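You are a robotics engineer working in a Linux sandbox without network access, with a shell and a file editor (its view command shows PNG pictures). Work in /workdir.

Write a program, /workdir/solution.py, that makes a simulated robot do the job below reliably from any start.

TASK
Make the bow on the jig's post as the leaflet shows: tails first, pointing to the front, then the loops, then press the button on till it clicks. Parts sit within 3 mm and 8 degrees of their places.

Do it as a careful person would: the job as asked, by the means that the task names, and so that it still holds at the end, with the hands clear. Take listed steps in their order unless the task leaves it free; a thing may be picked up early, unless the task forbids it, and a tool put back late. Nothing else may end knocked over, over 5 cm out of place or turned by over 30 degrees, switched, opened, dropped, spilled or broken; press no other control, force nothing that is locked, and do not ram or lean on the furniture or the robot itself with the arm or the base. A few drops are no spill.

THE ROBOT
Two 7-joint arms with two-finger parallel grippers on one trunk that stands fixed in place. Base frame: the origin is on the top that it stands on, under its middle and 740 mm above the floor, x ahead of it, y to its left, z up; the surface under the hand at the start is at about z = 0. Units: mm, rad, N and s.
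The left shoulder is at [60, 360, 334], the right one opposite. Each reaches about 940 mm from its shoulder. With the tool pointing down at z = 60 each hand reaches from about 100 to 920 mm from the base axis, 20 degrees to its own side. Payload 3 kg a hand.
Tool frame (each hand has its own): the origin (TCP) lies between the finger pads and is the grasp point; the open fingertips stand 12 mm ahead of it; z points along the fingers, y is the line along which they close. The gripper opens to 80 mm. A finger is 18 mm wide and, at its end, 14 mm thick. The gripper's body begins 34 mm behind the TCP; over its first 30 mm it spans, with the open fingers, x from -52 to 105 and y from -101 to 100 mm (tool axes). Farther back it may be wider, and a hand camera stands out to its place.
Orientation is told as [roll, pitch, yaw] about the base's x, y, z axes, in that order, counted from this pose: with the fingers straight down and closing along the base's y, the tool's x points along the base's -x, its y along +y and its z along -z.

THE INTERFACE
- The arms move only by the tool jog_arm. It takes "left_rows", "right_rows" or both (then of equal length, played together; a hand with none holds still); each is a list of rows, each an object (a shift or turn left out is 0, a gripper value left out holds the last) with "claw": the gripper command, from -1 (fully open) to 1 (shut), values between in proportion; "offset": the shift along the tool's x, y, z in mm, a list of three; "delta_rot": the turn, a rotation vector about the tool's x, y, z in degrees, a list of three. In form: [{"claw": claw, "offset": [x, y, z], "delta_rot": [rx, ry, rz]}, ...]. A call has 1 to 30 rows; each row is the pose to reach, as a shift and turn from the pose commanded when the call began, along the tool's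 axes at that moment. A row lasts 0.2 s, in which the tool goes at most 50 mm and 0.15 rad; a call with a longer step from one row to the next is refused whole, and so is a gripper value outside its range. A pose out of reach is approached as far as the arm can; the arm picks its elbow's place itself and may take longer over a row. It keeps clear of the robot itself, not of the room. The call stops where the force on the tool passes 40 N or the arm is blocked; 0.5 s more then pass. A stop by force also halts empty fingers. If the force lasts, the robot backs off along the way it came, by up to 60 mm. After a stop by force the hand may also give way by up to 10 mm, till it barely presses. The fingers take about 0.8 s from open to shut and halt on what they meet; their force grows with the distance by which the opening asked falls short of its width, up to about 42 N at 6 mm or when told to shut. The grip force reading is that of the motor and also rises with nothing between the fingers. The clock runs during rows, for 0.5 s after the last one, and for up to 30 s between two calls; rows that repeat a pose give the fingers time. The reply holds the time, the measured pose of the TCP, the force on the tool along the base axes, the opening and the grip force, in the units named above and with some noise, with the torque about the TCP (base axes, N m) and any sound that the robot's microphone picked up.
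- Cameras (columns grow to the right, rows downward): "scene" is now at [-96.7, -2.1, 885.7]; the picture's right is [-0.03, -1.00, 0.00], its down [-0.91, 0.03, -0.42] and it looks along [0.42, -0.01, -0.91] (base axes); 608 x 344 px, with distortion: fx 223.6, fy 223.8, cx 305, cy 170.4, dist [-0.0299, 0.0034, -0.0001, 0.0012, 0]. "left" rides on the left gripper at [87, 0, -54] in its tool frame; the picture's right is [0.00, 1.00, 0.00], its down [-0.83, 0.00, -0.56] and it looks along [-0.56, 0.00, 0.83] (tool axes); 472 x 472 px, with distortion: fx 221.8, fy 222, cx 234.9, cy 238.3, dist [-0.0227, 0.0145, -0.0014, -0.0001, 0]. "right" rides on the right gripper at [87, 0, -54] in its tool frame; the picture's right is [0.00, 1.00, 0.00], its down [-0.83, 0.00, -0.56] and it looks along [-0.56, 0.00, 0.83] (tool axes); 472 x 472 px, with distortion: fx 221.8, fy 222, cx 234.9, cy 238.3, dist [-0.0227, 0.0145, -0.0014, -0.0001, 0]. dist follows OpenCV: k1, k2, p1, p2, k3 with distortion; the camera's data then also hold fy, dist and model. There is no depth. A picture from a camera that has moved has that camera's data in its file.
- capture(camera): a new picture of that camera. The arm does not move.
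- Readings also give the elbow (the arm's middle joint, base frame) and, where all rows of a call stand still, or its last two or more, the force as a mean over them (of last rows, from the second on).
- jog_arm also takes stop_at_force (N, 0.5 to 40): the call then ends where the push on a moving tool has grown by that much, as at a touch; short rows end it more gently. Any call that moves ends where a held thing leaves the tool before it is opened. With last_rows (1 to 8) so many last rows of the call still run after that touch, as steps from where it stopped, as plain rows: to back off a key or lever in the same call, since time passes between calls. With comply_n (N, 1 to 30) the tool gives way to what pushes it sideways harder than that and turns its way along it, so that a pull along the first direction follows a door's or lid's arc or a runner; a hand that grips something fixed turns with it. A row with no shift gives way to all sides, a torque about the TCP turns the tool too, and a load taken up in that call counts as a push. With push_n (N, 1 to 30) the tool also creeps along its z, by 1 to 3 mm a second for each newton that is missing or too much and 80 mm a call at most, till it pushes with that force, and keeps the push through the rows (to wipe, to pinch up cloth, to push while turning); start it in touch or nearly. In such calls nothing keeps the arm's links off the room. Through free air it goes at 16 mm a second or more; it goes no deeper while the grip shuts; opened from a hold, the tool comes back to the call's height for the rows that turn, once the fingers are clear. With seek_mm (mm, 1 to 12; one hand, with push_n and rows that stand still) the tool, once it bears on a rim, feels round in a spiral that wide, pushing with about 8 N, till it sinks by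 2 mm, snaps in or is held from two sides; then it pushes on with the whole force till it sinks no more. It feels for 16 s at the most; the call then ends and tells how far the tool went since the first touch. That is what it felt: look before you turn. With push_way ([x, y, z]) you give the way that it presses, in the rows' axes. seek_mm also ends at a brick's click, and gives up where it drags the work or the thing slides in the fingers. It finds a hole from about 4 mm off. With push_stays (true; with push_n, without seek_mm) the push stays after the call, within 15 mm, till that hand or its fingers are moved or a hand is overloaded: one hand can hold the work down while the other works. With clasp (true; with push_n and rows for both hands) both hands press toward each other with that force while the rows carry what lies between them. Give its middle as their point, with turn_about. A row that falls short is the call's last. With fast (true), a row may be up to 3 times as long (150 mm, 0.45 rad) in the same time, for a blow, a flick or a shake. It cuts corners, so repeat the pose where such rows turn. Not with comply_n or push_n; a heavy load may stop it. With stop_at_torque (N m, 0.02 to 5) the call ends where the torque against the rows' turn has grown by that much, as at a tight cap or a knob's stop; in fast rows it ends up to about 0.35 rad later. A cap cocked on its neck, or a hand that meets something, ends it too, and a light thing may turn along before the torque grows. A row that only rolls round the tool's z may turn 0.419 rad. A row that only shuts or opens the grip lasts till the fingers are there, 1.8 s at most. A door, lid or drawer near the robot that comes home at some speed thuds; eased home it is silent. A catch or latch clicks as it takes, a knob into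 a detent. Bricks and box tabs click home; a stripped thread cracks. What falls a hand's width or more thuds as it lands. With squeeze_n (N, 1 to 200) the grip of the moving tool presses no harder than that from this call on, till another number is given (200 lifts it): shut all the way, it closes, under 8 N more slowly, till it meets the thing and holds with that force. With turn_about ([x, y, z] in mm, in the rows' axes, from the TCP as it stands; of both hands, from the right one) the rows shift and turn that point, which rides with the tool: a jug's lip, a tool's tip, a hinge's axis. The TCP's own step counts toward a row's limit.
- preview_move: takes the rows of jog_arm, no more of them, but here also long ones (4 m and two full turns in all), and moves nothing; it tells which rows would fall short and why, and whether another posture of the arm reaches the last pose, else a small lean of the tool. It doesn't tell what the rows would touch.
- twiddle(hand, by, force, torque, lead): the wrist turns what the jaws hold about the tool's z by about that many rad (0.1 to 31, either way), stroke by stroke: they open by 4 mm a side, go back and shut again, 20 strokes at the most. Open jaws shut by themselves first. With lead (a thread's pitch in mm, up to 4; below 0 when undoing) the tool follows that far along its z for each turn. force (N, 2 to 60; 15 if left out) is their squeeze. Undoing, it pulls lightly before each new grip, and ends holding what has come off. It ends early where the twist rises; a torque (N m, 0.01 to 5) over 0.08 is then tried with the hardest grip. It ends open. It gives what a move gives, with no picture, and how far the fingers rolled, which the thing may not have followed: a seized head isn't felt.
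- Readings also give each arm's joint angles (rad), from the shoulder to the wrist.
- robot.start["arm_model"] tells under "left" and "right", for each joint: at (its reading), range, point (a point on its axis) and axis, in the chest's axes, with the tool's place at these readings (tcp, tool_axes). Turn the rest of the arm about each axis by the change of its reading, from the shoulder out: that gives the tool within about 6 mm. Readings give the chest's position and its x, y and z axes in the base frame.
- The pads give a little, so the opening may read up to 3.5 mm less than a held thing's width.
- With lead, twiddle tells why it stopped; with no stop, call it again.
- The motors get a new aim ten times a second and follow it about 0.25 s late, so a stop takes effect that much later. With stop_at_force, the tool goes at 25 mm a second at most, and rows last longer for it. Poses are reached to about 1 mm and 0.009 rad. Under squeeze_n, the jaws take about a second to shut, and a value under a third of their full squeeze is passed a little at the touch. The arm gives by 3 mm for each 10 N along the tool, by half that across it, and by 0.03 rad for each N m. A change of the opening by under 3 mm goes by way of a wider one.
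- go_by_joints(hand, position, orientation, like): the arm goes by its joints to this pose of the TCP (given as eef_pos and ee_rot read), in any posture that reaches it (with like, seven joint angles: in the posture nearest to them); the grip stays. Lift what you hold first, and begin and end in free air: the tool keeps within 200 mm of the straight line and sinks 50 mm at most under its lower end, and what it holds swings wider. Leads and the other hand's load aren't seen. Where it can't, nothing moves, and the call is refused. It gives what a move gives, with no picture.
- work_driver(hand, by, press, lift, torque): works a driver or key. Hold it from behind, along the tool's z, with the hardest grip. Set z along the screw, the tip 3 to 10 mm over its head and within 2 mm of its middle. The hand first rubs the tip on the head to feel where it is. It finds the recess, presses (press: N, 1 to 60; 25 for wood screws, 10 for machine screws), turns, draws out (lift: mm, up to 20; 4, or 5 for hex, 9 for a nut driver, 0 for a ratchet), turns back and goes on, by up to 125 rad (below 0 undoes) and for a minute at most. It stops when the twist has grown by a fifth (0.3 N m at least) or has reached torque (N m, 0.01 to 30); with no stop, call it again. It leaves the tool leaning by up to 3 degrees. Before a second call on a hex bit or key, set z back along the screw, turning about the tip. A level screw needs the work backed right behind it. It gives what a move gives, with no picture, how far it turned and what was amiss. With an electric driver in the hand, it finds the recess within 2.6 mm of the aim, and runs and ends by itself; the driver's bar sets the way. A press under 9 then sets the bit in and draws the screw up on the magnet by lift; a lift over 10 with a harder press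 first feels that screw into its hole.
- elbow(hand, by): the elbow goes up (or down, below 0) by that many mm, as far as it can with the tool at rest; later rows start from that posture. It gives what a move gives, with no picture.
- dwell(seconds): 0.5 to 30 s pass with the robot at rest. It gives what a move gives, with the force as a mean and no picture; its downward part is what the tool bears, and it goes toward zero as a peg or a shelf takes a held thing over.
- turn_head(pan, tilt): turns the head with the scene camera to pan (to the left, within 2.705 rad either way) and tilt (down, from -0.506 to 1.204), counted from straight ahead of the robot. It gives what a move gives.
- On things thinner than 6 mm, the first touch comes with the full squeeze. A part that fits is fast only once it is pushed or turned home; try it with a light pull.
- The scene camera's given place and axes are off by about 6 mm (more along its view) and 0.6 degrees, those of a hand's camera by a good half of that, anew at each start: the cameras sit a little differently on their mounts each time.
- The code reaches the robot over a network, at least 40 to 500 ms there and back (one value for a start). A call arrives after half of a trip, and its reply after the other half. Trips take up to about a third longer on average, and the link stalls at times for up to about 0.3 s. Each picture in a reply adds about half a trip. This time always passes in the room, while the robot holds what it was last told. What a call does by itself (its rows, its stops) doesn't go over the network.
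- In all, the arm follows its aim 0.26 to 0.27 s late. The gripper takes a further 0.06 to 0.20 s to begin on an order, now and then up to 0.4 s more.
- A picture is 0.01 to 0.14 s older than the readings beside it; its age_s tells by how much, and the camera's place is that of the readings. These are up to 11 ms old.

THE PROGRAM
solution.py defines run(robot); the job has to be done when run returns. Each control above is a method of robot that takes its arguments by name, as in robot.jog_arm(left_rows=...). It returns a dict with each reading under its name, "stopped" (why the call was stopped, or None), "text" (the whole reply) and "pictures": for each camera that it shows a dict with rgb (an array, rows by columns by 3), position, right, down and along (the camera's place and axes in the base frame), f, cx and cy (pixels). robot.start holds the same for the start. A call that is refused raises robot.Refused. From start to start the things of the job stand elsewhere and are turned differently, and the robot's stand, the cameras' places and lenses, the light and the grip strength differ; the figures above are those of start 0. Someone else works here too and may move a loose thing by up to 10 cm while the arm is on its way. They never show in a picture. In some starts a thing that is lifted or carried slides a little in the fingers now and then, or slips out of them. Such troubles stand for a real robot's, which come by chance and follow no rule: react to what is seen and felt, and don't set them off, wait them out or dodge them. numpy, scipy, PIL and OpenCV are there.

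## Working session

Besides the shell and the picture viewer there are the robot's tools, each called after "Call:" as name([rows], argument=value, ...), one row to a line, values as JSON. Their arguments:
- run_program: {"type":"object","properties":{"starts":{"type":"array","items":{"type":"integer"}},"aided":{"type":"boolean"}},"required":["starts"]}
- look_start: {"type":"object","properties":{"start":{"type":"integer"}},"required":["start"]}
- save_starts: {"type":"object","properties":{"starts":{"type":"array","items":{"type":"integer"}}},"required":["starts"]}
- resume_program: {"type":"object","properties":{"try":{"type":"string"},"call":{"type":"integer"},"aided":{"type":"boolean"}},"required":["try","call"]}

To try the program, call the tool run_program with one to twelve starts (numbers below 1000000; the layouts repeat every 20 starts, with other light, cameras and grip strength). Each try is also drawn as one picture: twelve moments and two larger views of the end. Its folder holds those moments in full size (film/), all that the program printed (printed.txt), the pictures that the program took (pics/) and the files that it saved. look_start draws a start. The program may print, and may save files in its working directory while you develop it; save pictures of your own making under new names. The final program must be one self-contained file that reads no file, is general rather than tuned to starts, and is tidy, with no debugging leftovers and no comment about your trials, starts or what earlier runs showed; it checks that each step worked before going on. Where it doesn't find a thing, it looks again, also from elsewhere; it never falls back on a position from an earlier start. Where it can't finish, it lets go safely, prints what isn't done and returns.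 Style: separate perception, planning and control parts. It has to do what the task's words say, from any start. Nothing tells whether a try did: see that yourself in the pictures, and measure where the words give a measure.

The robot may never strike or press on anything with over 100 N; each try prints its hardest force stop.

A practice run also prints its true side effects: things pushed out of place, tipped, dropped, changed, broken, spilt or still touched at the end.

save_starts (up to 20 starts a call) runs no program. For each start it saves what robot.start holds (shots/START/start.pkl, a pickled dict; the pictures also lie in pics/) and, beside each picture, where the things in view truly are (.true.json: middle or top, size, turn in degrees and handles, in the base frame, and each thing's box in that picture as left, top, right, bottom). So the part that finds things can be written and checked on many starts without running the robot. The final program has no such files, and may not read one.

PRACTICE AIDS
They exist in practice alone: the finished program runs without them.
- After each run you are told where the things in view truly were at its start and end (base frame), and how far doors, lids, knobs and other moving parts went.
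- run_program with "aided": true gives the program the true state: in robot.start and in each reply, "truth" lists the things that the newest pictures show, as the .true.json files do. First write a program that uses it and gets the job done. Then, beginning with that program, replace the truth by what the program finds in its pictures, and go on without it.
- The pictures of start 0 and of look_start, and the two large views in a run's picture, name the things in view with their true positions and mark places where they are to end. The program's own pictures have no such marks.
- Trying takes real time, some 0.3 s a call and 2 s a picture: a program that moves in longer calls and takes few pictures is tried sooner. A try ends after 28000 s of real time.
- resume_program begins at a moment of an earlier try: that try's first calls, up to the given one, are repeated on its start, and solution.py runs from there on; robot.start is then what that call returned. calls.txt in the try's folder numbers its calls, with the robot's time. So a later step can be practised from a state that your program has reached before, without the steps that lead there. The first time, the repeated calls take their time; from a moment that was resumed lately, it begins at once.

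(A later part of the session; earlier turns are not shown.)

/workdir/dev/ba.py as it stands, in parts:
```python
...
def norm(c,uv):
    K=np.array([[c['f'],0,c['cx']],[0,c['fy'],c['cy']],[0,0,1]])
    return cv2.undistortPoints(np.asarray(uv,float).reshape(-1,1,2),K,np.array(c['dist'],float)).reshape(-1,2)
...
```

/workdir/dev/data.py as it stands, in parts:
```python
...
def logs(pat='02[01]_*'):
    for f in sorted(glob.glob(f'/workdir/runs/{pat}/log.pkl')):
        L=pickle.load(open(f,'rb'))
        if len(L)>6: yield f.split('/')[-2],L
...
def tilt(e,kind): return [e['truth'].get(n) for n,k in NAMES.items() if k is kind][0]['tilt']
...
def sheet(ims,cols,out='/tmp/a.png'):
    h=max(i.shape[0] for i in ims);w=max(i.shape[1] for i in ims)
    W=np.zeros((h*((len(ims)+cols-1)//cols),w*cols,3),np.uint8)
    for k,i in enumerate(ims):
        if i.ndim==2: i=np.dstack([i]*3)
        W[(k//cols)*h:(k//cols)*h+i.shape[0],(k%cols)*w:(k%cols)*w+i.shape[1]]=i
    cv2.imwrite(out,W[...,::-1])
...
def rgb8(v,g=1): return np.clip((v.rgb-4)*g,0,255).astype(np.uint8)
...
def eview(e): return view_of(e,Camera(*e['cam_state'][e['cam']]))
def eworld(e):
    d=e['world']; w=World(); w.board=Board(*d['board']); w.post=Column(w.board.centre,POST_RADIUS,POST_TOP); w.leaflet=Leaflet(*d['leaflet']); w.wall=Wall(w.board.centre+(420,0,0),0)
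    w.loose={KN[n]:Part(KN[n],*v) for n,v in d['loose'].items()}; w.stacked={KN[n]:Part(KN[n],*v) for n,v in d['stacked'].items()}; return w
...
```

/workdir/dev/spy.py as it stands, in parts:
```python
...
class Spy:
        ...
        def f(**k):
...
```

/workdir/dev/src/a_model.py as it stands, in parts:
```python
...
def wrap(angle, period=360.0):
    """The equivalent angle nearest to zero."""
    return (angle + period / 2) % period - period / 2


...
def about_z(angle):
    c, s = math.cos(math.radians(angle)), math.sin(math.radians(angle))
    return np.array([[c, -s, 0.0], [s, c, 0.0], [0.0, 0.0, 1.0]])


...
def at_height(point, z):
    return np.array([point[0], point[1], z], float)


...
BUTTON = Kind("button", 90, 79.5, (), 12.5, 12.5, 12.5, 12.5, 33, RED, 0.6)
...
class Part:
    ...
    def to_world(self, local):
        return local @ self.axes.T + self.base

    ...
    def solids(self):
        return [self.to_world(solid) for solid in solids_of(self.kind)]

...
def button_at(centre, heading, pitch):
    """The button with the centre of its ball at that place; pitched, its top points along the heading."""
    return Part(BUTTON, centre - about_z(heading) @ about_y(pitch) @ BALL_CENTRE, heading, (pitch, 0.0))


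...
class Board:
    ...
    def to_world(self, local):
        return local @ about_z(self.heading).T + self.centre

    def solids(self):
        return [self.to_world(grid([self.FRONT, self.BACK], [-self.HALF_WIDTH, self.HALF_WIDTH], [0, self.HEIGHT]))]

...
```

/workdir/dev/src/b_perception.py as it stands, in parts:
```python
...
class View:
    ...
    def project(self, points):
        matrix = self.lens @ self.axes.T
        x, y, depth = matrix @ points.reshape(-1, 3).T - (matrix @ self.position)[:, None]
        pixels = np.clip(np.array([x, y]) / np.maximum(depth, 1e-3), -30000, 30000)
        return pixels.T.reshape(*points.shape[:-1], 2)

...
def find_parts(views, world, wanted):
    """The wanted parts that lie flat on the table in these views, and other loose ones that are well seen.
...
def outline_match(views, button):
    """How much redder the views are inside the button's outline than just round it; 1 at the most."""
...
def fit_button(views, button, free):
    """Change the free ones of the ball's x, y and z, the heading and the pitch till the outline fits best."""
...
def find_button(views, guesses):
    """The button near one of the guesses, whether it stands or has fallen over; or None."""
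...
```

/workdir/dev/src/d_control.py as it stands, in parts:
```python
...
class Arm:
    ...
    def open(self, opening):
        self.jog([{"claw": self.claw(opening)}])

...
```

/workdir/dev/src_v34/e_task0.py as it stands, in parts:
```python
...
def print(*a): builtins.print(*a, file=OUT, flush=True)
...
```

```bash
cd /workdir; cat dev/src/d_control.py
```

```text
# ======================================================================================
# Control
# ======================================================================================

CALL_BUDGET = 1500
ROW_TURN = 7.4          # the longest turn in one row
HUB_SQUEEZE, BUTTON_SQUEEZE = 25, 200
PLAIN_POSTURE = (-0.5, 0.0, 2.5, 0.0, 1.1, 0.0)     # the joints after the first, with the elbow up


class GiveUp(Exception):
    """The job can't be finished; the message tells why."""


class Link:
    """The connection to the robot; it keeps the latest readings."""

    def __init__(self, robot):
        self.robot, self.readings, self.calls_left = robot, robot.start, CALL_BUDGET

    def ask(self, control, **arguments):
        self.calls_left -= 1
        if self.calls_left < 0:
            raise GiveUp("it took too many moves")
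        return getattr(self.robot, control)(**arguments)

    def act(self, control, **arguments):
        self.readings = self.ask(control, **arguments)
        return self.readings

    def picture(self, camera):
        return self.ask("capture", camera=camera)["pictures"][camera]


class Arm:
    """Moves of one arm, given as poses in the base frame."""

    def __init__(self, link, side):
        self.link, self.side = link, side
        self.yaw = wound(side, Pose(self.tcp, math.degrees(self.reading("ee_rot")[2]), 0.0)).yaw
        self.camera = Camera(CAMERA_MOUNT)
        self.heard = ""

    def reading(self, name):
        return self.link.readings[f"{self.side}_{name}"]

    @property
    def tcp(self):
        return np.array(self.reading("eef_pos"), float)

    @property
    def axes(self):
        return Rotation.from_euler("xyz", self.reading("ee_rot")).as_matrix() @ FINGERS_DOWN

    @property
    def opening(self):
        return self.reading("grip_width")

    @property
    def pose(self):
        roll, lean, yaw = np.degrees(self.reading("ee_rot"))
        return Pose(self.tcp, self.yaw + wrap(yaw - self.yaw), lean, roll)

    @property
    def holds(self):
        return 10 < self.opening < OPEN - 15

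    def view(self, picture=None):
        return View(picture or self.link.picture(self.side), self.camera, self.tcp, self.axes, self.opening)

    def rows(self, poses):
        """The poses as rows; a turn goes on past half a circle the way it began."""
        rows, last = [], np.zeros(3)
        for pose in poses:
            turn = Rotation.from_matrix(self.axes.T @ pose.axes).as_rotvec(degrees=True)
            other_way = turn * (1 - 360 / max(np.linalg.norm(turn), 1e-6))
            last = min(turn, other_way, key=lambda way: np.linalg.norm(way - last))
            rows.append({"offset": ((pose.tcp - self.tcp) @ self.axes).tolist(), "delta_rot": last.tolist()})
        return rows

    def jog(self, rows, **options):
        """Play the rows; returns why they were stopped, or None."""
        reply = self.link.act("jog_arm", **{f"{self.side}_rows": rows}, **options)
        self.heard += "".join(line for line in reply["text"].splitlines() if line.startswith("heard"))
        return reply["stopped"]

    def can_follow(self, poses):
        reply = self.link.ask("preview_move", **{f"{self.side}_rows": self.rows(poses)})
        return f"{self.side} hand would fall short" not in reply

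    def follow(self, poses, step=42.0, opening=None, **options):
        """Go through the poses; returns whether the hand got to the last one."""
        steps = self.even_steps([self.pose, *poses], step)
        for first in range(0, len(steps), 22):
            chunk = steps[first:first + 22]
            rows = self.rows(chunk)
            if opening is not None:
                rows[0]["claw"] = self.claw(opening)
            stopped = self.jog(rows + rows[-1:], **options)
            self.yaw = min(chunk, key=lambda pose: self.distance_to(pose, 2.0)).yaw
            if stopped or self.distance_to(chunk[-1], 1.5) > 6:
                return False
        return True

    def distance_to(self, pose, mm_per_degree):
        turn = math.degrees(Rotation.from_matrix(self.axes.T @ pose.axes).magnitude())
        return np.linalg.norm(pose.tcp - self.tcp) + mm_per_degree * turn

    @staticmethod
    def even_steps(poses, step):
        """Poses along the path that are near enough to each other for one row each."""
        lengths = [max(np.linalg.norm(b.tcp - a.tcp) / step,
                       math.hypot(b.yaw - a.yaw, b.lean - a.lean, b.roll - a.roll) / ROW_TURN)
                   for a, b in zip(poses, poses[1:])]
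        marks = np.r_[0, np.cumsum(np.maximum(lengths, 1e-6))]
        steps = []
        for mark in np.linspace(0, marks[-1], math.ceil(marks[-1]) + 1)[1:]:
            leg = min(np.searchsorted(marks, mark), len(poses) - 1) - 1
            steps.append(poses[leg].towards(poses[leg + 1], (mark - marks[leg]) / (marks[leg + 1] - marks[leg])))
        return steps

    def settle(self, pose):
        """Go to a near pose, and correct what is left over."""
        for _ in range(3):
            if not self.follow([pose], step=20):
                return False
            if self.distance_to(pose, 0.5) < 0.6:
                break
        return True

    def feel_down(self, pose, force, step=4.0, **options):
        """Go down to the pose till something is touched; returns how far above it the hand ended."""
        self.follow([pose], step=step, stop_at_force=force, **options)
        return self.tcp[2] - pose.tcp[2]

    def seek_down(self):
        """Press down lightly, and feel round till what is held sinks in."""
        self.jog([{}], push_n=8, seek_mm=6, push_way=(self.axes.T @ (0, 0, -1)).tolist())

    def rise(self, height):
        return self.follow([self.pose.shifted(z=height)], step=20)

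    @staticmethod
    def claw(opening):
        return float(np.clip(1 - 2 * opening / OPEN, -1, 1))

    def open(self, opening):
        self.jog([{"claw": self.claw(opening)}])

    def shut(self, force):
        self.jog([{"claw": 1.0}], squeeze_n=force)

    @property
    def swing(self):
        """How far the upper arm is twisted, in rad; the elbow swings aside when the hand nears the base."""
        return abs(self.reading("joint angles")[2])

    def raise_elbow(self):
        self.link.act("elbow", hand=self.side, by=300)

    def untwist(self):
        """Bring the arm back to its plain posture; the hand strays meanwhile, so it has to be high up."""
        heading = math.radians(heading_of(self.tcp - SHOULDERS[self.side]))
        with contextlib.suppress(self.link.robot.Refused):
            self.link.act("go_by_joints", hand=self.side, position=self.tcp.tolist(),
                          orientation=list(self.reading("ee_rot")), like=[heading, *PLAIN_POSTURE])


class Pilot:
    """Takes the arms across the table, clear of each other and of what is known to be there."""

    def __init__(self, robot, world):
        self.link, self.world = Link(robot), world
        self.arms = {side: Arm(self.link, side) for side in SIDES}

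    def go(self, arm, pose, load=None):
        """Returns whether the hand got there, with its load if it has one; an empty hand opens.

        An arm that falls short tries again with its elbow up; one that meets something does not.
        """
        for attempt in range(3):
            if load is not None and not arm.holds:
                return False
            if attempt:
                arm.raise_elbow()
            path = next(filter(arm.can_follow, Router(self.world, arm.side, arm.pose, pose, load).choices()), None)
            if path and arm.follow(path, opening=OPEN if load is None else None):
                return load is None or arm.holds
            if self.link.readings["stopped"] if path else attempt:
                break
        return False

    def park(self, arm, busy_y):
        pose = parking(self.world, arm.side, busy_y)
        if arm.distance_to(pose, 1) > 40 and self.go(arm, pose):
            if arm.swing > 0.5:
                arm.raise_elbow()
            if arm.swing > 1.2 and arm.rise(60):
                arm.untwist()

    def free_arm(self, side, *places):
        """That arm, with the other one out of its way to these places."""
        other = next(arm for arm in self.arms.values() if arm.side != side)
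        self.park(other, SIDES[other.side] * max(SIDES[other.side] * place[1] for place in places))
        return self.arms[side]
```

```bash
cd /workdir; cat dev/src/e_task.py
```

```text
# ======================================================================================
# The task
# ======================================================================================

SURVEY_HEIGHT, SEARCH_HEIGHT, INSPECTION_HEIGHT = 380.0, 300.0, 220.0
SEARCH_PLACES = np.array([(x, sign * y, 0) for x, y in ((-130, 260), (110, 300), (0, 500)) for sign in (1, -1)]
                         + [(-120, 0, 0)], float)
SHIFT_AND_TURN, TURN_ONLY = (0.5, 0.5, 0, 1, 0, 0), (0, 0, 0, 1, 0, 0)
ATTEMPTS = 14
HEADING_AIM, HEADING_LIMIT = 3.0, 8.0


def first(results):
    """The first of the results that is not None; the later ones are not worked out."""
    return next((result for result in results if result is not None), None)


def needed(result, failure):
    if result is None:
        raise GiveUp(failure)
    return result


class Scout:
    """Takes the cameras to where they can see, and keeps the world up to date."""

    def __init__(self, pilot):
        self.pilot, self.world = pilot, pilot.world

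    def survey(self):
        """Find the jig, the leaflet, the wall and the parts."""
        world, arms, pictures = self.world, self.pilot.arms, self.pilot.link.readings["pictures"]
        first_views = [arm.view(pictures[side]) for side, arm in arms.items()]
        for arm in arms.values():
            arm.follow([Pose(at_height(arm.tcp, SURVEY_HEIGHT), arm.pose.yaw, 0.0)], opening=OPEN)
        rough = world.board = needed(first(find_board([view]) for view in self.scene_views(pictures["scene"])),
                                     "the jig wasn't found")
        for side in sorted(SIDES, key=lambda side: -SIDES[side] * rough.centre[1]):
            beside_jig = rough.to_world(np.array([20, 290 * SIDES[side], 0]))
            self.pilot.go(arms[side], lookout(side, beside_jig, SURVEY_HEIGHT))
        views = [arm.view() for arm in arms.values()]
        for view, first_view in zip(views, first_views):
            view.camera.mount = find_mount([first_view, view])
            view.camera.wood = find_wood(view)

        def glances(*places):
            yield views
            yield from ([view] for view in self.views_of(rough.to_world(np.array(places)), SURVEY_HEIGHT))

        board = first(fit_board(seen, rough, 24) for seen in glances((0, 60, 0), (0, -60, 0)))
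        world.board = needed(board, "the jig's post wasn't found")
        world.post = Column(board.centre, POST_RADIUS, POST_TOP)
        leaflet = first(find_leaflet(seen, board) for seen in glances((80, 0, 0), (80, 200, 0), (80, -200, 0)))
        world.leaflet = needed(leaflet, "the leaflet wasn't found")
        world.wall = find_wall(views, board, world.leaflet)
        world.loose = find_parts(views, world, RECIPE)
        self.search(RECIPE, board.to_world(SEARCH_PLACES))
        world.first_places = [part.base for part in world.loose.values()]
        self.measure_post()

    def scene_views(self, picture):
        """The head's view as it was, then with the arms apart and the head turned."""
        camera = Camera(None)
        yield View(picture, camera)
        for side, arm in self.pilot.arms.items():
            self.pilot.go(arm, Pose(at_height(SHOULDERS[side] + (380, 60 * SIDES[side], 0), SURVEY_HEIGHT), 0.0, 0.0))
        for pan in (0.0, 0.4, -0.4):
            self.pilot.link.act("turn_head", pan=pan, tilt=1.05)
            yield View(self.pilot.link.picture("scene"), camera)

    def view_from(self, side, pose):
        arm = self.pilot.free_arm(side, pose.tcp)
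        return arm.view() if self.pilot.go(arm, pose) else None

    def views_of(self, places, height):
        """A view from above on each of the places that a hand can get over."""
        for place in places:
            view = first(self.view_from(side, pose) for side, pose in lookouts(self.world, place, height)[:3])
            if view is not None:
                yield view

    def measure_post(self):
        """Place the post from close by, by its flanks and by the plate at its foot."""
        world = self.world
        for side in sorted(SIDES, key=lambda side: -SIDES[side] * world.post.centre[1]):
            views = [view for pose in post_lookouts(world, side) if (view := self.view_from(side, pose))]
            board = fit_board(views, world.board, 6) if len(views) > 1 else None
            if board is not None:
                flanks = fit_post(views, board)
                centre = board.centre if flanks is None else (board.centre + flanks) / 2
                world.board, world.post = replace(board, centre=centre), replace(world.post, centre=centre)
                return
        raise GiveUp("the jig's post wasn't seen from close by")

    def search(self, kinds, places):
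        """Look at the places till none of these parts is missing."""
        views = self.views_of(places, SEARCH_HEIGHT)
        while (missing := [kind for kind in kinds if kind not in self.world.loose]) and (view := next(views, None)):
            self.world.loose.update(find_parts([view], self.world, missing))

    def find_again(self, kind, place):
        """Find a part that is not where it should be, however it lies; it was last known to be near that place."""
        self.world.loose.pop(kind, None)
        others = sorted(self.world.board.to_world(SEARCH_PLACES), key=lambda other: flat_distance(other, place))
        part = first(self.inspect(kind, at_height(spot, 0)) for spot in (place, *others))
        if part is not None and not part.on_table and flat_distance(part.base, place) > 90:
            part = self.inspect(kind, at_height(part.base, 0)) or part
        self.world.loose[kind] = needed(part, f"the {kind.name} couldn't be found")
        return part

    def inspect(self, kind, place):
        views = list(self.views_of([place + (0, 70, 0), place - (0, 70, 0)], INSPECTION_HEIGHT))
        return find_resting(views, self.world, kind, place) if len(views) > 1 else None

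    def recheck(self, arm, part):
        """Look at a part on the table from the hand over it; returns it as it lies now, or None if it isn't there."""
        found = find_parts([arm.view()], self.world, [part.kind])
        self.world.loose.update(found)
        return found.get(part.kind)

    def on_post(self, kind, arm):
        """The part as it sits on the post, seen from that hand or else from above; or None."""
        seat = self.world.seated(kind)
        places = seat.base + np.array([(0, 0, 0), (-40, 40, 0)])
        views = itertools.chain([arm.view()], self.views_of(places, 210))
        return first(measure_part(view, seat, TURN_ONLY, kind.period / 2) for view in views)

    def review_bow(self):
        """Measure from above, top down, how the ribbon parts are turned in the end."""
        for view in itertools.islice(self.views_of([self.world.post.centre], INSPECTION_HEIGHT), 1):
            covers = []
            for kind, part in reversed(list(self.world.stacked.items())):
                if kind.bands:
                    self.world.stacked[kind] = measure_part(view, part, TURN_ONLY, 30, covers) or part
                covers.append(self.world.stacked[kind])


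class Builder:
    """Puts the parts on the post one by one, and checks each step."""

    def __init__(self, robot):
        self.world, self.hold = World(), None
        self.pilot = Pilot(robot, self.world)
        self.scout, self.arms = Scout(self.pilot), self.pilot.arms

    def build(self):
        self.scout.survey()
        for kind in RECIPE:
            self.add(kind)
        self.scout.review_bow()

    def add(self, kind):
        world, failed = self.world, []
        for arm in self.arms.values():
            if arm.swing > 1.2:
                self.pilot.park(arm, world.post.centre[1])
        for _ in range(ATTEMPTS):
            if kind not in world.loose:
                self.scout.find_again(kind, world.post.centre)
            part = world.loose[kind]
            plan = self.approach(part, failed)
            if plan is not None and not self.carry_out(plan):
                failed.append(plan)
                if not part.on_table:
                    self.scout.find_again(kind, part.base)
            if kind in world.stacked:
                return self.align(kind)
        raise GiveUp(f"the {kind.name} didn't go on the post")

    def approach(self, part, failed):
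        """Bring a hand over the part; returns the plan to go on with, or None if there has to be a new one."""
        world = self.world
        for plan in Planner(world, part.kind, failed).plans(part):
            arm = self.arms[plan.side]
            if self.hover(plan):
                if part.on_table:
                    seen = self.scout.recheck(arm, part)
                    if seen is None:
                        seen = self.scout.find_again(part.kind, part.base)
                        if not (seen.is_near(part) and seen.on_table and self.hover(plan)):
                            return None
                    plan = plan.updated(seen)
                    if not seen.is_near(part) or not hand_fits(world, plan.side, plan.grasp, plan.part, TIGHT):
                        return None
                if not plan.grasp.width or any(map(arm.can_follow, errands(world, plan))):
                    return plan
            failed.append(plan)
        raise GiveUp(f"no hand can take the {part.kind.name}")

    def hover(self, plan):
        arm = self.pilot.free_arm(plan.side, self.world.post.centre, plan.part.base, plan.goal.base)
        return self.pilot.go(arm, plan.grip.shifted(z=HOVER))

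    def carry_out(self, plan):
        """Returns False if the plan itself proved bad; a part that slips out is looked for again."""
        arm, kind = self.arms[plan.side], plan.part.kind
        if not self.lower_to(arm, plan.grip, plan.grasp):
            return False
        if not plan.grasp.width:
            return self.slide(arm, plan)
        if not self.take(arm, plan):
            return False
        done = self.carry(arm, plan) and (self.seat(arm, plan) if plan.onto_post else self.put_down(arm, plan.goal))
        if self.hold is not None and not arm.holds:
            self.recover(arm, kind)
            return True
        if not done:
            self.put_back(arm, plan.part)
        return done

    def lower_to(self, arm, grip, grasp):
        """Feel down to the pose with the fingers apart; goes back up if they land on something."""
        start = arm.pose
        if (arm.follow([grip.shifted(z=30)], step=10, opening=grasp.opening) and arm.settle(grip.shifted(z=22))
                and arm.feel_down(grip, 4) < 3.5):
            return True
        arm.follow([replace(arm.pose, tcp=at_height(arm.tcp, start.tcp[2]))], step=10)
        return False

    def slide(self, arm, plan):
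        way = unit(plan.goal.base - plan.part.base)
        arrived = arm.follow([plan.grasp.pose(plan.side, plan.goal).shifted(*6 * way)], step=4, stop_at_force=8)
        arm.follow([arm.pose.shifted(*-5 * way)])
        arm.rise(HOVER)
        self.scout.find_again(plan.part.kind, plan.goal.base)
        return arrived

    def take(self, arm, plan):
        """Shut the fingers, and see how the part has settled between them."""
        arm.shut(BUTTON_SQUEEZE if plan.part.kind is BUTTON else HUB_SQUEEZE)
        if abs(arm.opening - plan.grasp.width) > 5:
            arm.open(plan.grasp.opening)
            arm.rise(HOVER)
            return False
        self.hold = Hold(arm.side, arm.pose, plan.part)
        if plan.grasp.on_hub:
            seen = measure_part(arm.view(), self.hold.centred().part, SHIFT_AND_TURN, leeway=3)
            self.hold = Hold(arm.side, arm.pose, seen or plan.part).centred()
        return True

    def carry(self, arm, plan):
        arm.rise(HOVER)
        return self.pilot.go(arm, self.hold.pose_for(plan.goal).shifted(z=plan.descent), self.hold.load)

    def put_down(self, arm, goal):
        """Lower the part from over the goal to the table, and let go."""
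        arm.feel_down(self.hold.pose_for(goal).shifted(z=1), 4, 3)
        if not arm.holds:
            return False
        self.world.loose[goal.kind] = replace(goal, heading=self.hold.carried_to(arm.pose).heading)
        self.let_go(arm, HOVER)
        return True

    def put_back(self, arm, part):
        """Return the part to where it was taken from."""
        arm.rise(max(0.0, POST_TOP + POST_GAP - self.hold.carried_to(arm.pose).base[2]))
        hover = self.hold.pose_for(part).shifted(z=HOVER)
        if not (self.pilot.go(arm, hover, self.hold.load) and self.put_down(arm, part)):
            if arm.holds:
                raise GiveUp(f"the {part.kind.name} couldn't be put back")
            self.recover(arm, part.kind)

    def let_go(self, arm, height):
        """Part the fingers a little, draw them up by that height, and only then open them wide."""
        arm.open(arm.opening + 7)
        self.hold = None
        arm.follow([arm.pose.shifted(z=height)], step=8)
        arm.follow([arm.pose.shifted(z=15)], opening=OPEN)

    def recover(self, arm, kind):
        """Find a part that has slipped out of the fingers."""
        place, self.hold = self.hold.carried_to(arm.pose).base, None
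        self.scout.find_again(kind, place)

    def seat(self, arm, plan):
        """From over the post, thread the part on and let it go on its seat."""
        world, kind = self.world, plan.part.kind
        if kind.bands:
            self.review_hold(arm)
        aim, arm.heard = self.hold.pose_for(plan.goal), ""
        if not (arm.settle(aim.shifted(z=plan.descent - 3)) and self.thread(arm, aim, plan)):
            return False
        if kind is BUTTON and not self.press_home(arm):
            return False
        self.let_go(arm, max(20.0, POST_TOP + 14 - plan.goal.base[2]))
        seen = plan.goal if kind is BUTTON else self.scout.on_post(kind, arm)
        world.stacked[kind] = needed(seen, f"the {kind.name} weren't seen on the post")
        del world.loose[kind]
        return True

    def review_hold(self, arm):
        """Allow for any turn of the part in the fingers."""
        expected = self.hold.carried_to(arm.pose)
        seen = measure_part(arm.view(), expected, SHIFT_AND_TURN, swing=16)
        if seen is not None:
            self.hold = Hold(arm.side, arm.pose, replace(expected, heading=seen.heading))

    def thread(self, arm, aim, plan):
        """Lower the part along the post; where it catches, give way and feel round. Returns whether it got down."""
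        short = arm.feel_down(aim, 3.5 if plan.part.kind is BUTTON else 6, 3)
        for attempt in range(4):
            if arm.holds and short > 5:
                if attempt:
                    arm.seek_down()
                    aim = replace(aim, tcp=at_height(arm.tcp, aim.tcp[2]))
                short = arm.feel_down(aim, 10, 2, comply_n=2)
        return arm.holds and short <= 5

    def press_home(self, arm):
        """Press the button till it clicks; where no click is heard, a light pull tells whether it is fast."""
        for force in (12, 20, 30):
            if "snap" not in arm.heard:
                arm.feel_down(arm.pose.shifted(z=-8), force, 1.5)
        return "snap" in arm.heard or not arm.follow([arm.pose.shifted(z=12)], step=1.5, stop_at_force=5) and arm.holds

    def align(self, kind):
        """Lift the top part a little by its hub and turn it, if it doesn't point as the leaflet shows."""
        world = self.world
        for attempt in range(3):
            part = world.stacked[kind]
            if not kind.bands or abs(world.turn_needed(part)) <= HEADING_AIM:
                return
            for side, grasp in turning_grasps(world, part)[attempt:attempt + 4]:
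                arm, grip = self.pilot.free_arm(side, part.base), grasp.pose(side, part)
                clearance = max(30.0, POST_TOP + 14 - part.base[2])
                if self.pilot.go(arm, grip.shifted(z=clearance + 15)) and self.lower_to(arm, grip, grasp):
                    arm.shut(HUB_SQUEEZE)
                    part = measure_part(arm.view(), part, TURN_ONLY, swing=10) or part
                    hold, turn = Hold(side, arm.pose, part), world.turn_needed(part)
                    arm.rise(3)
                    arm.follow([hold.pose_for(replace(part, heading=part.heading + share * turn)).shifted(z=3)
                                for share in span(0, 1, 0.1)], stop_at_force=15)
                    self.let_go(arm, clearance)
                    world.stacked[kind] = self.scout.on_post(kind, arm) or hold.carried_to(arm.pose)
                    break

    def faults(self):
        """What is not as the leaflet shows it."""
        stacked = self.world.stacked
        turns = {kind: abs(self.world.turn_needed(part)) for kind, part in stacked.items() if kind.bands}
        return ([f"the {kind.name}: not on the post" for kind in RECIPE if kind not in stacked]
                + [f"the {kind.name}: {turn:.0f} degrees off" for kind, turn in turns.items() if turn > HEADING_LIMIT])

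    def withdraw(self):
        """Set down whatever is still held, and take both hands clear."""
        self.pilot.link.calls_left = 60
        for arm in self.arms.values():
            if self.hold is not None and self.hold.side == arm.side:
                arm.feel_down(arm.pose.shifted(z=-self.hold.carried_to(arm.pose).base[2]), 4, 3)
                self.let_go(arm, POST_TOP)
            if self.world.board is not None:
                self.pilot.park(arm, self.world.board.centre[1])


def run(robot):
    builder = Builder(robot)
    for step in (builder.build, builder.withdraw):
        try:
            step()
        except (GiveUp, robot.Refused) as reason:
            print(f"Stopped: {reason}.")
    faults = builder.faults()
    print("Not done: " + "; ".join(faults) + "." if faults else "The bow is made.")
```

```bash
cd /workdir; cat dev/data.py | head -80; cat /tmp/b2.py; cat dev/spy.py; cat dev/rig_drop.py; cat dev/state.py
```

```text
import pickle, glob, sys, re, time, json
SRC='/workdir/dev/src/'
for f in ('a_model.py','b_perception.py','c_plan.py'):
    try: exec(compile(open(SRC+f).read(),f,'exec'))
    except FileNotFoundError: pass
NAMES = {"banded ribbon tails": TAILS, "snowflake ribbon loops": SNOWFLAKE, "red striped ribbon loops": STRIPED,
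         "dotted ribbon loops": DOTTED, "small lime ribbon loops": LIME, "red bow button": BUTTON}
def logs(pat='02[01]_*'):
    for f in sorted(glob.glob(f'/workdir/runs/{pat}/log.pkl')):
        L=pickle.load(open(f,'rb'))
        if len(L)>6: yield f.split('/')[-2],L
def truth(e,kind):
    T=e['truth']; t=[T.get(n) for n,k in NAMES.items() if k is kind][0]
    if t is None: return None
    h=t['yaw']+(90 if kind is TAILS else 0)
    p=at_height(t['centre'],t['centre'][2]-t['size'][2]/2)+(about_z(h)@(56,0,0) if kind is TAILS else 0)
    if p[2]<3: p[2]=0
    return Part(kind,p,h)
def tilt(e,kind): return [e['truth'].get(n) for n,k in NAMES.items() if k is kind][0]['tilt']
def kind_of(e): return next((k for k in RECIPE if e['tag'].endswith(k.name)),None)
def pose_of(e):
    c=e['cam'];R=e['read']; _,lean,yaw=np.degrees(R[c+'_ee_rot']); return Pose(np.array(R[c+'_eef_pos']),yaw,lean)
def sheet(ims,cols,out='/tmp/a.png'):
    h=max(i.shape[0] for i in ims);w=max(i.shape[1] for i in ims)
    W=np.zeros((h*((len(ims)+cols-1)//cols),w*cols,3),np.uint8)
    for k,i in enumerate(ims):
        if i.ndim==2: i=np.dstack([i]*3)
        W[(k//cols)*h:(k//cols)*h+i.shape[0],(k%cols)*w:(k%cols)*w+i.shape[1]]=i
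    cv2.imwrite(out,W[...,::-1])
np.set_printoptions(precision=2,suppress=True,linewidth=200)
def tool_of(e): return Rotation.from_euler('xyz',e['read'][e['cam']+'_ee_rot']).as_matrix()@FINGERS_DOWN

def view_of(e,cam):
    c=e['cam']
    if c=='scene': return View(e['pic'],cam)
    return View(e['pic'],cam,np.array(e['read'][c+'_eef_pos'],float),tool_of(e),e['read'][c+'_grip_width'])
def draw(im,uv,col=(0,255,255),sc=1,off=(0,0)):
    for p in uv.reshape(-1,2):
        if np.all(np.abs(p)<1900): cv2.circle(im,tuple(np.round(((p-off+.5)*sc-.5)*16).astype(int)),12,col,-1,cv2.LINE_AA,4)
import os
CAMS=pickle.load(open('/workdir/dev/cams.pkl','rb')) if os.path.exists('/workdir/dev/cams.pkl') else {}
def cam_of(name,L,c):
    if (name,c) not in CAMS:
        cam=Camera(CAMERA_MOUNT); vs=[view_of(e,cam) for e in L if e['cam']==c and e['tag'] in('start','survey')][:2]
        CAMS[name,c]=(find_mount(vs) if c!='scene' else None,find_wood(vs[-1])); pickle.dump(CAMS,open('/workdir/dev/cams.pkl','wb'))
    return Camera(*CAMS[name,c])
def vw(name,L,e): return view_of(e,cam_of(name,L,e['cam']))
def rgb8(v,g=1): return np.clip((v.rgb-4)*g,0,255).astype(np.uint8)
def inkpic(m): return np.clip(m@np.array([[255,0,0],[0,220,0],[255,255,255],[60,90,255]]),0,255).astype(np.uint8)
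def world_of(L):
    T=L[-1]['seen']; w=World(); p=at_height(T['green bow back']['centre'],0); w.board=Board(p,0); w.post=Column(p,POST_RADIUS,POST_TOP)
    t=[e for e in L if e['tag']=='survey'][-1]['seen']['bow leaflet']; w.leaflet=Leaflet(at_height(t['centre'],0)-about_z(t['yaw']+90)@(96,0,0),t['yaw']+90); return w
def err(p,t): return np.r_[p.base-t.base,wrap(p.heading-t.heading,p.kind.period)*bool(p.kind.bands)]
def staged(name,L):
    """yield (entry, world as known before it)"""
    w=world_of(L); rng=np.random.default_rng(0)
    for e in L:
        if e['tag']=='survey':
            for k in RECIPE:
                p=truth(e,k)
                if p: w.loose[k]=replace(p,base=p.base+(*rng.normal(0,2,2),0),heading=p.heading+rng.normal())
    for e in L[:50]:
        k=kind_of(e)
        if k is None: continue
        yield e,w
        if e['tag'].startswith('seated'): w.stacked[k]=truth(e,k); del w.loose[k]
        if e['tag'].startswith(('hover','lost','put')):
            for k in w.loose:
                p=truth(e,k)
                if p and (np.linalg.norm(p.base-w.loose[k].base)>10 or abs(err(p,w.loose[k])[3])>5): w.loose[k]=p
KN={k.name:k for k in RECIPE}
def eview(e): return view_of(e,Camera(*e['cam_state'][e['cam']]))
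def eworld(e):
    d=e['world']; w=World(); w.board=Board(*d['board']); w.post=Column(w.board.centre,POST_RADIUS,POST_TOP); w.leaflet=Leaflet(*d['leaflet']); w.wall=Wall(w.board.centre+(420,0,0),0)
    w.loose={KN[n]:Part(KN[n],*v) for n,v in d['loose'].items()}; w.stacked={KN[n]:Part(KN[n],*v) for n,v in d['stacked'].items()}; return w
def inspections(pat):
    for name,L in logs(pat):
        i=0
        while i<len(L)-1:
            e=L[i]
exec(open('/workdir/dev/data.py').read())
for name,i,k,es in inspections(sys.argv[1]):
    if k is not BUTTON or 'cam_state' not in es[0]: continue
    T=[e['truth'].get('red bow button') for e in es]; T=T[0] or T[1]
    vs=[eview(e) for e in es]; w=eworld(es[0]); place=at_height((vs[0].tcp+vs[1].tcp)/2,0)-(37,0,0); t=time.time()
    p=find_resting(vs,w,BUTTON,place); t=time.time()-t
    print(name,i,T and (T['centre'],T['tilt']),'->',p and (p.to_world(np.array([0,0,16.5])).round(1),round(p.heading),round(p.tilt[0]),'m%.2f'%outline_match(vs,p),p.on_table),'t%.0f'%t,flush=True)


# ---------------------------------------------------------------- DEV ONLY
import pickle, time, builtins, functools, traceback
LOG = []
OUT = open('trace.txt', 'w')
def tr(*a): builtins.print('  ' * DEPTH[0], *a, file=OUT, flush=True, sep=' ')
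def say(*a): builtins.print(*a); tr(*a)
DEPTH = [0]; STACK = []; SPY = [None]; NOTES = []
NAMES = {"banded ribbon tails": TAILS, "snowflake ribbon loops": SNOWFLAKE, "red striped ribbon loops": STRIPED,
         "dotted ribbon loops": DOTTED, "small lime ribbon loops": LIME, "red bow button": BUTTON}
np.set_printoptions(precision=1, suppress=True, linewidth=200)
class Spy:
    def __init__(s, robot):
        s.r = robot; s.start = robot.start; s.Refused = robot.Refused; s.T = {}; s.last = robot.start; s.n = 0; s.note(robot.start); s.world = None
        for c, p in robot.start.get('pictures', {}).items(): LOG.append(dict(tag='start', cam=c, pic=p, read={k: v for k, v in s.last.items() if k not in ('pictures',)}, truth=dict(s.T)))
    def note(s, r):
        for t in r.get('truth', []): s.T[t['name']] = t
    def __getattr__(s, name):
        def f(**k):
            s.n += 1
            r = getattr(s.r, name)(**k); s.note(r)
            if 'left_eef_pos' in r: s.last = r
            if name == 'capture':
                tr(f'pic {len(LOG)} {k["camera"]} call {s.n}')
                LOG.append(dict(tag=' '.join(STACK[-3:]), cam=k['camera'], pic=r['pictures'][k['camera']], read={k: v for k, v in s.last.items() if k not in ('pictures', 'arm_model')}, truth={t['name']: t for t in r.get('truth', [])}, seen=dict(s.T), world=plain_world(), cam_state=cam_state()))
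            if name == 'preview_move' and 'every row' not in r['text']: tr('preview:', r['text'].replace('\n', ' ').split('(row')[-1][:120])
            if name != 'preview_move' and r.get('stopped') and 'as much as was asked' not in r['stopped']:
                tr('STOP', s.n, r['stopped'][:150]); NOTES.append('slip' if 'left the tool' in r['stopped'] else 'STOP')
            if 'heard' in r['text']: tr([l for l in r['text'].splitlines() if 'heard' in l])
            if 'seek_mm' in k: tr('SEEK', r['text'][:300].replace('\n', ' ')); NOTES.append('seek')
            if name in ('elbow', 'go_by_joints'): tr(name, k['hand'], r[k['hand'] + '_joint angles']); NOTES.extend(['untwist'] * (name != 'elbow'))
            return r
        return f
    def raw(s, kind): return [s.T.get(n) for n, k in NAMES.items() if k is kind][0]
    def part(s, kind):
        t = s.raw(kind)
        if t is None: return None
        h = t['yaw'] + (90 if kind is TAILS else 0)
        p = at_height(t['centre'], t['centre'][2] - t['size'][2] / 2) + (about_z(h) @ (56, 0, 0) if kind is TAILS else 0)
        if p[2] < 3: p[2] = 0
        return Part(kind, p, h)
BUILDER = [None]
_init = Builder.__init__
def _keep(self, robot): _init(self, robot); BUILDER[0] = self
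Builder.__init__ = _keep
def plain_world():
    w = BUILDER[0].world; P = lambda d: {k.name: (p.base, p.heading, tuple(p.tilt)) for k, p in d.items()}
    return dict(board=w.board and (w.board.centre, w.board.heading), leaflet=w.leaflet and (w.leaflet.foot, w.leaflet.heading), loose=P(w.loose), stacked=P(w.stacked))
def cam_state(): return {s: (a.camera.mount, a.camera.wood) for s, a in BUILDER[0].arms.items()}
def brief(x, truth=False):
    if isinstance(x, Part):
        s = f'{x.kind.name[:4]}{x.base} h{x.heading:.0f}' + (f' t{np.array(x.tilt)}' if any(x.tilt) else '')
        t = SPY[0].part(x.kind) if truth else None
        if t: s += f' ERR{np.r_[x.base - t.base, wrap(x.heading - t.heading, x.kind.period) * bool(x.kind.bands)]} tilt{SPY[0].raw(x.kind)["tilt"]}'
        return s
    if isinstance(x, Kind): return x.name[:4]
    if isinstance(x, Plan): return f'Plan({x.side} {x.grasp.twist}/{x.grasp.lean} w{x.grasp.width} {"post" if x.onto_post else "SHIFT"} {brief(x.goal)} c{x.cost:.0f})'
    if isinstance(x, Pose): return f'Pose{np.round([*x.tcp, x.yaw, x.lean, x.roll])}'
    if isinstance(x, Arm): return x.side
    if isinstance(x, Board): return f'Board{x.centre} {x.heading:.1f}'
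    if isinstance(x, Leaflet): return f'Leaflet{x.foot} {x.heading:.1f}'
    if isinstance(x, Wall): return f'Wall{x.foot}'
    if isinstance(x, dict): return '{' + ', '.join(brief(v, truth) for v in x.values()) + '}'
    if isinstance(x, (float, np.floating)): return f'{x:.1f}'
    if isinstance(x, np.ndarray): return str(x) if x.size < 7 else '..'
    if isinstance(x, (list, tuple)): return '[' + ' '.join(brief(v, truth) for v in x[:6]) + ']' if x and isinstance(x[0], (Kind, Part)) else '..'
    if isinstance(x, (str, bool, int, np.bool_)) or x is None: return str(x)
    return '.'
def traced(f, enter=True, only_false=False):
    @functools.wraps(f)
    def g(*a, **k):
        head = f.__name__ + '(' + ' '.join(b for b in map(brief, a) if b.strip('.')) + ')'
        if enter: tr('>', head, f'call {SPY[0].n}')
        DEPTH[0] += enter; STACK.append(f.__name__ + ''.join(':' + brief(v)[:4] for v in a if isinstance(v, (Kind, Part)))); t = time.process_time()
        try: r = f(*a, **k)
        finally: DEPTH[0] -= enter; STACK.pop()
        dt = time.process_time() - t
        if not (only_false and r) and (r is not None or not enter): tr('<' if enter else '=', f.__name__ if enter else head, '->', brief(r, True), f'cpu {dt:.0f}' if dt > 3 else '')
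        if f.__name__ in ('recover', 'put_back', 'slide') or f.__name__ == 'find_again' and 'recover' not in str(STACK): NOTES.append(f.__name__)
        if f.__name__ in ('go', 'lower_to', 'take', 'thread') and not r:
            NOTES.extend(['!' + f.__name__] * (f.__name__ != 'go' or a[1].opening > 10))
            if f.__name__ == 'go': tr('   at', brief(a[1].pose), a[1].reading('joint angles'))
        return r
    return g
for cls in (Scout, Builder):
    for n, f in list(vars(cls).items()):
        if callable(f) and not n.startswith('_') and n not in ('scene_views', 'views_of', 'faults', 'view_from', 'build', 'carry_out', 'let_go'): setattr(cls, n, traced(f))
Pilot.go = traced(Pilot.go, False, True)
_fd = traced(Arm.feel_down, False)
def _feel(self, *a, **k):
    r = _fd(self, *a, **k)
    if r > 5 and 'press_home' not in STACK: tr('   force', self.reading('wrist_force'), 'off', self.tcp - a[0].tcp, self.reading('joint angles'), str(self.link.readings['stopped'])[:60])
    return r
Arm.feel_down = _feel
for n in ('find_board', 'fit_board', 'fit_post', 'find_leaflet', 'find_wall', 'find_parts', 'measure_part', 'find_mount', 'find_resting'):
    if n in globals(): globals()[n] = traced(globals()[n], False)
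_run = run
def run(robot):
    spy = SPY[0] = Spy(robot)
    if 'rig' in globals(): rig(spy)
    try: _run(spy)
    except Exception: say(traceback.format_exc()[-700:])
    finally:
        if spy.T: say('true turns', [int(wrap(spy.part(k).heading - k.heading, k.period)) for k in RECIPE[:5] if spy.part(k)], 'calls', spy.n, ' '.join(NOTES))
        else: say('calls', spy.n, ' '.join(NOTES))
        pickle.dump(LOG, open('log.pkl', 'wb'))

def rig(spy):
    """DEV: let each part fall once, somewhere on its way to the post."""
    import random
    rng = random.Random(int(abs(spy.start['left_eef_pos'][0]) * 10) + RIG_SEED); dropped = []; state = {}
    carry, jog = Builder.carry, Arm.jog
    def rigged_carry(self, arm, plan):
        k = plan.part.kind
        if plan.onto_post and dropped.count(k) < RIG_TIMES.get(k.name[:3], 0):
            dropped.append(k); state['n'] = 0; state['kind'] = k
        try: return carry(self, arm, plan)
        finally: state.clear()
    def rigged_jog(self, rows, **o):
        if state:
            state['n'] += 1
            if state['n'] == 2:
                i = int(rng.uniform(*RIG_SHARE) * (len(rows) - 3)); rows = [dict(r) for r in rows[:i + 4]]
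                rows[i]['claw'] = -0.1; jog(self, rows, **o); jog(self, [{'claw': 1.0}]); state.clear()
                return 'dropped'
        return jog(self, rows, **o)
    Builder.carry, Arm.jog = rigged_carry, rigged_jog
"""state.py run index -> code that restores the world of that log entry"""
import pickle,sys,numpy as np
e=pickle.load(open(f'/workdir/runs/{sys.argv[1]}/log.pkl','rb'))[int(sys.argv[2])]
print('\nfrom numpy import array, float32\nSTATE =',repr(dict(world=e['world'],cams=e['cam_state'])))
print('''
def restore(builder):
    d = STATE['world']; w = builder.world; KN = {k.name: k for k in RECIPE}
    w.board = Board(*d['board']); w.post = Column(w.board.centre, POST_RADIUS, POST_TOP); w.leaflet = Leaflet(*d['leaflet'])
    w.loose = {KN[n]: Part(KN[n], *v) for n, v in d['loose'].items()}; w.stacked = {KN[n]: Part(KN[n], *v) for n, v in d['stacked'].items()}
    for s, a in builder.arms.items(): a.camera.mount, a.camera.wood = STATE['cams'][s]
''')
```

```bash
cd /workdir; cat dev/mc.py dev/lay.py; ls runs | tail -30
```

```text
exec(open('/workdir/dev/lay.py').read())
import collections
seed,N=int(sys.argv[1]),int(sys.argv[2]); C=collections.Counter(); bad=[]; worst=0
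for s in range(seed%2,20,2):
    for k in RECIPE:
        for n in range(N):
            rng=np.random.default_rng([seed//2,s,RECIPE.index(k),n]); w=world_at(s,k,rng); p0=w.loose[k]; P=Planner(w,k)
            for _ in range(50 if n else 0):
                p=Part(k,p0.base+about_z(rng.uniform(0,360))@(rng.uniform(45,100),0,0),p0.heading+rng.normal(0,6))
                if P.is_free(p,14) and base_distance(p.underside())>95 and base_distance(p.base)>185: w.loose[k]=p; break
            t=time.time(); pl=next(Planner(w,k).plans(w.loose[k]),None); t=time.time()-t; worst=max(worst,t)
            C['none' if pl is None else 'direct' if pl.onto_post and pl.cost<=HARD_COST else 'dear' if pl.onto_post else 'hub' if pl.grasp.on_hub else 'band' if pl.grasp.width else 'push']+=1
            if pl is None: print('NONE',seed//2,s,k.name[:4],n,np.round(w.loose[k].base),round(w.loose[k].heading),'base %.0f'%base_distance(w.loose[k].base),'t%.0f'%t,flush=True)
print(dict(C),'worst %.0f s'%worst)
exec(open('/workdir/dev/data.py').read())
def layout(s):
    """true start layout, from the shots and (for hidden parts) the logs"""
    T={}
    for f in sorted(glob.glob('/workdir/runs/02[0-3]_start*/log.pkl')):
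        if int(f.split('start')[1].split('/')[0])%20==s:
            L=pickle.load(open(f,'rb'))
            for e in L[:5]: T.update({n:t for n,t in e['truth'].items() if n not in T})
            break
    for c in ['scene','left','right']:
        for t in json.load(open(f'/workdir/shots/{s}/pics/000_{c}.true.json'))['things']: T[t['name']]=t
    return T
if not os.path.exists('/workdir/dev/layouts.pkl'): pickle.dump([layout(s) for s in range(20)],open('/workdir/dev/layouts.pkl','wb'))
LAY=pickle.load(open('/workdir/dev/layouts.pkl','rb'))
def world_at(s,kind=None,rng=None):
    T=LAY[s]; w=World(); p=at_height(T['green bow back']['centre'],0); n=(lambda sd,k=1: rng.normal(0,sd,k)) if rng else (lambda sd,k=1: np.zeros(k))
    w.post=Column(p,POST_RADIUS,POST_TOP); w.board=Board(p,0); w.wall=Wall(p+(420+n(2)[0],0,0),0)
    t=T['bow leaflet']; w.leaflet=Leaflet(at_height(t['centre'],0)-about_z(t['yaw']+90)@(96,0,0)+(*n(2,2),0),t['yaw']+90+n(.5)[0])
    w.first_places=[at_height(T[nm]['centre'],0) for nm in NAMES if nm in T]
    for nm,k in NAMES.items():
        if kind and RECIPE.index(k)<RECIPE.index(kind): w.stacked[k]=w.seated(k)
        elif nm in T:
            t=T[nm];h=t['yaw']+(90 if k is TAILS else 0)
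            w.loose[k]=Part(k,at_height(t['centre'],0)+(about_z(h)@(56,0,0) if k is TAILS else 0)+(*n(1.2,2),0),h+n(.7)[0])
    return w
def short(pl):
    if pl is None: return 'NONE'
    g=pl.grasp; return f"{pl.side[0]} {g.twist}/{g.lean}{'' if g.on_hub else 'B' if g.width else 'PUSH'} {'d%.0f'%(pl.goal.base[2]-pl.part.kind.seat) if pl.onto_post else 'SHIFT'+str(np.round(pl.goal.base-pl.part.base)[:2])+'%.0f'%(pl.goal.heading-pl.part.heading)} c{pl.cost:.0f}"
034_start103
034_start104
034_start105
034_start106
034_start107
034_start108
034_start109
035_start102
036_start110
036_start111
036_start112
036_start114
036_start115
036_start116
036_start117
036_start118
036_start119
036_start122
037_start140
037_start141
037_start142
037_start143
037_start144
037_start145
037_start146
037_start147
037_start148
037_start149
037_start150
037_start151
```

```bash
cd /workdir; cat > /tmp/b3.py <<'EOF'
exec(open('/workdir/dev/data.py').read())
# upright outline match at hover views of the button
for name,L in logs('037_*'):
    out=[]
    for i,e in enumerate(L):
        if 'recheck:butt' in e['tag'] and e['truth'].get('red bow button'):
            v=eview(e); w=eworld(e); T=e['truth']['red bow button']
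            b=w.loose[BUTTON]; f=find_parts([v],w,[BUTTON]).get(BUTTON) if np.linalg.norm(b.base[:2]-T['centre'][:2])<15 else None
            if f: 
                g=fit_button([v],f,(1,1,0,0,0)); t=time.time(); h=find_button([v],[f]); t=time.time()-t
                out.append((i,T['tilt'],round(outline_match([v],f),2),round(outline_match([v],g),2),(f.base-T['centre'])[:2].round(1).tolist(),(g.base-T['centre'])[:2].round(1).tolist(),h and (round(h.heading),round(h.tilt[0]),round(outline_match([v],h),2),h.base[2].round(1))))
    print(name,out,flush=True)
EOF
timeout 500 python3 /tmp/b3.py
```

```text
037_start140 [(37, 0, 0.86, 0.88, [-0.2, 0.7], [0.3, 1.7], (0, 0, 0.88, np.float64(0.0))), (41, 82, 0.58, 0.64, [0.7, -1.5], [2.2, -0.5], (45, 82, 0.91, np.float64(9.6))), (42, 82, 0.54, 0.61, [1.5, -2.1], [3.0, -1.1], (45, 82, 0.91, np.float64(9.6))), (44, 82, 0.7, 0.72, [-0.5, -2.4], [-1.0, -1.4], (87, 82, 0.89, np.float64(9.6))), (45, 82, 0.68, 0.71, [-0.1, -2.0], [-0.1, -0.5], (87, 82, 0.89, np.float64(9.6)))]
037_start141 [(29, 0, 0.86, 0.91, [0.5, -0.8], [0.5, 0.2], (0, 0, 0.91, np.float64(0.0)))]
037_start142 [(29, 0, 0.88, 0.91, [0.9, -0.2], [0.9, 0.8], (0, 0, 0.91, np.float64(0.0))), (33, 0, 0.87, 0.91, [1.1, 0.1], [0.6, 0.6], (0, 0, 0.91, np.float64(0.0)))]
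037_start143 [(37, 0, 0.87, 0.89, [-0.8, -0.6], [-0.3, -0.1], (0, 0, 0.89, np.float64(0.0)))]
037_start144 [(27, 0, 0.87, 0.89, [0.7, 0.2], [0.7, 0.7], (0, 0, 0.89, np.float64(0.0)))]
037_start145 [(31, 0, 0.87, 0.89, [0.9, -0.3], [0.9, 0.2], (0, 0, 0.89, np.float64(0.0))), (35, 0, 0.87, 0.88, [0.4, 0.3], [-0.1, 0.8], (0, 0, 0.88, np.float64(0.0)))]
037_start146 [(29, 0, 0.88, 0.9, [0.7, -0.3], [0.7, 0.7], (0, 0, 0.9, np.float64(0.0)))]
037_start147 [(36, 0, 0.85, 0.87, [0.0, -1.0], [0.0, -0.0], (0, 0, 0.87, np.float64(0.0)))]
037_start148 [(31, 0, 0.85, 0.87, [0.1, -0.9], [0.6, 0.1], (0, 0, 0.87, np.float64(0.0)))]
037_start149 [(37, 0, 0.87, 0.91, [-0.6, -0.4], [-0.6, 0.6], (0, 0, 0.91, np.float64(0.0)))]
037_start150 [(28, 0, 0.85, 0.87, [-0.2, -1.5], [-0.2, -0.5], (0, 0, 0.87, np.float64(0.0)))]
037_start151 [(28, 0, 0.87, 0.91, [0.3, -0.2], [-0.2, 0.8], (0, 0, 0.91, np.float64(0.0)))]
```

```bash
cd /workdir; cat > /tmp/b4.py <<'EOF'
exec(open('/workdir/dev/data.py').read())
name,L=next(logs('037_start140')); ims=[]
for i in (39,40,41,44):
    e=L[i]; v=eview(e); T=e['truth']['red bow button']; c=np.array(T['centre'],float); row=[]
    fits=[]
    for h in range(0,360,30):
        b=fit_button([v],button_at(at_height(c,12.5)+about_z(h)@(4,0,0),h,82),(1,1,0,1,0)); fits.append((round(outline_match([v],b),3),round(b.heading)%360,b))
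    fits.sort(key=lambda f:-f[0]); best=fits[0]; opp=next(f for f in fits if abs(wrap(f[1]-best[1]))>120)
    print(i,T,best[:2],best[2].to_world(np.array([0,0,16.5])),opp[:2],opp[2].to_world(np.array([0,0,16.5])))
    u=v.project(c).astype(int); R=18 if i<41 else 40; sc=320//(2*R)
    for b in (None,best[2],opp[2]):
        im=cv2.resize(rgb8(v)[u[1]-R:u[1]+R,u[0]-R:u[0]+R],None,fx=sc,fy=sc,interpolation=cv2.INTER_CUBIC)
        if b:
            for s in b.solids():
                hull=cv2.convexHull(np.round(((v.project(s)-(u-R))+.5)*sc-.5).astype(np.int32)); cv2.polylines(im,[hull],True,(0,255,255),1)
        ims.append(im)
sheet(ims,6)
EOF
timeout 500 python3 /tmp/b4.py
```

```text
39 {'name': 'red bow button', 'centre': [416.0, -187.0, 13.0], 'size': [25.0, 25.0, 33.0], 'yaw': -64.0, 'tilt': 82, 'foot_top_z': [-6.0, 31.0]} (0.861, 48) [ 412.81 -179.44   11.94] (0.848, 213) [ 408.86 -181.84   11.94]
40 {'name': 'red bow button', 'centre': [416.0, -187.0, 13.0], 'size': [25.0, 25.0, 33.0], 'yaw': -64.0, 'tilt': 82, 'foot_top_z': [-6.0, 31.0]} (0.864, 48) [ 415.85 -185.44   11.94] (0.837, 216) [ 413.7  -187.67   11.94]
41 {'name': 'red bow button', 'centre': [416.0, -187.0, 13.0], 'size': [25.0, 25.0, 33.0], 'yaw': -64.0, 'tilt': 82, 'foot_top_z': [-6.0, 31.0]} (0.907, 45) [ 416.7  -185.3    11.94] (0.835, 228) [ 413.69 -188.56   11.94]
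44 {'name': 'red bow button', 'centre': [419.0, -179.0, 13.0], 'size': [25.0, 25.0, 33.0], 'yaw': -21.0, 'tilt': 82, 'foot_top_z': [-6.0, 31.0]} (0.893, 87) [ 419.26 -177.96   11.94] (0.852, 267) [ 419.17 -183.04   11.94]
```

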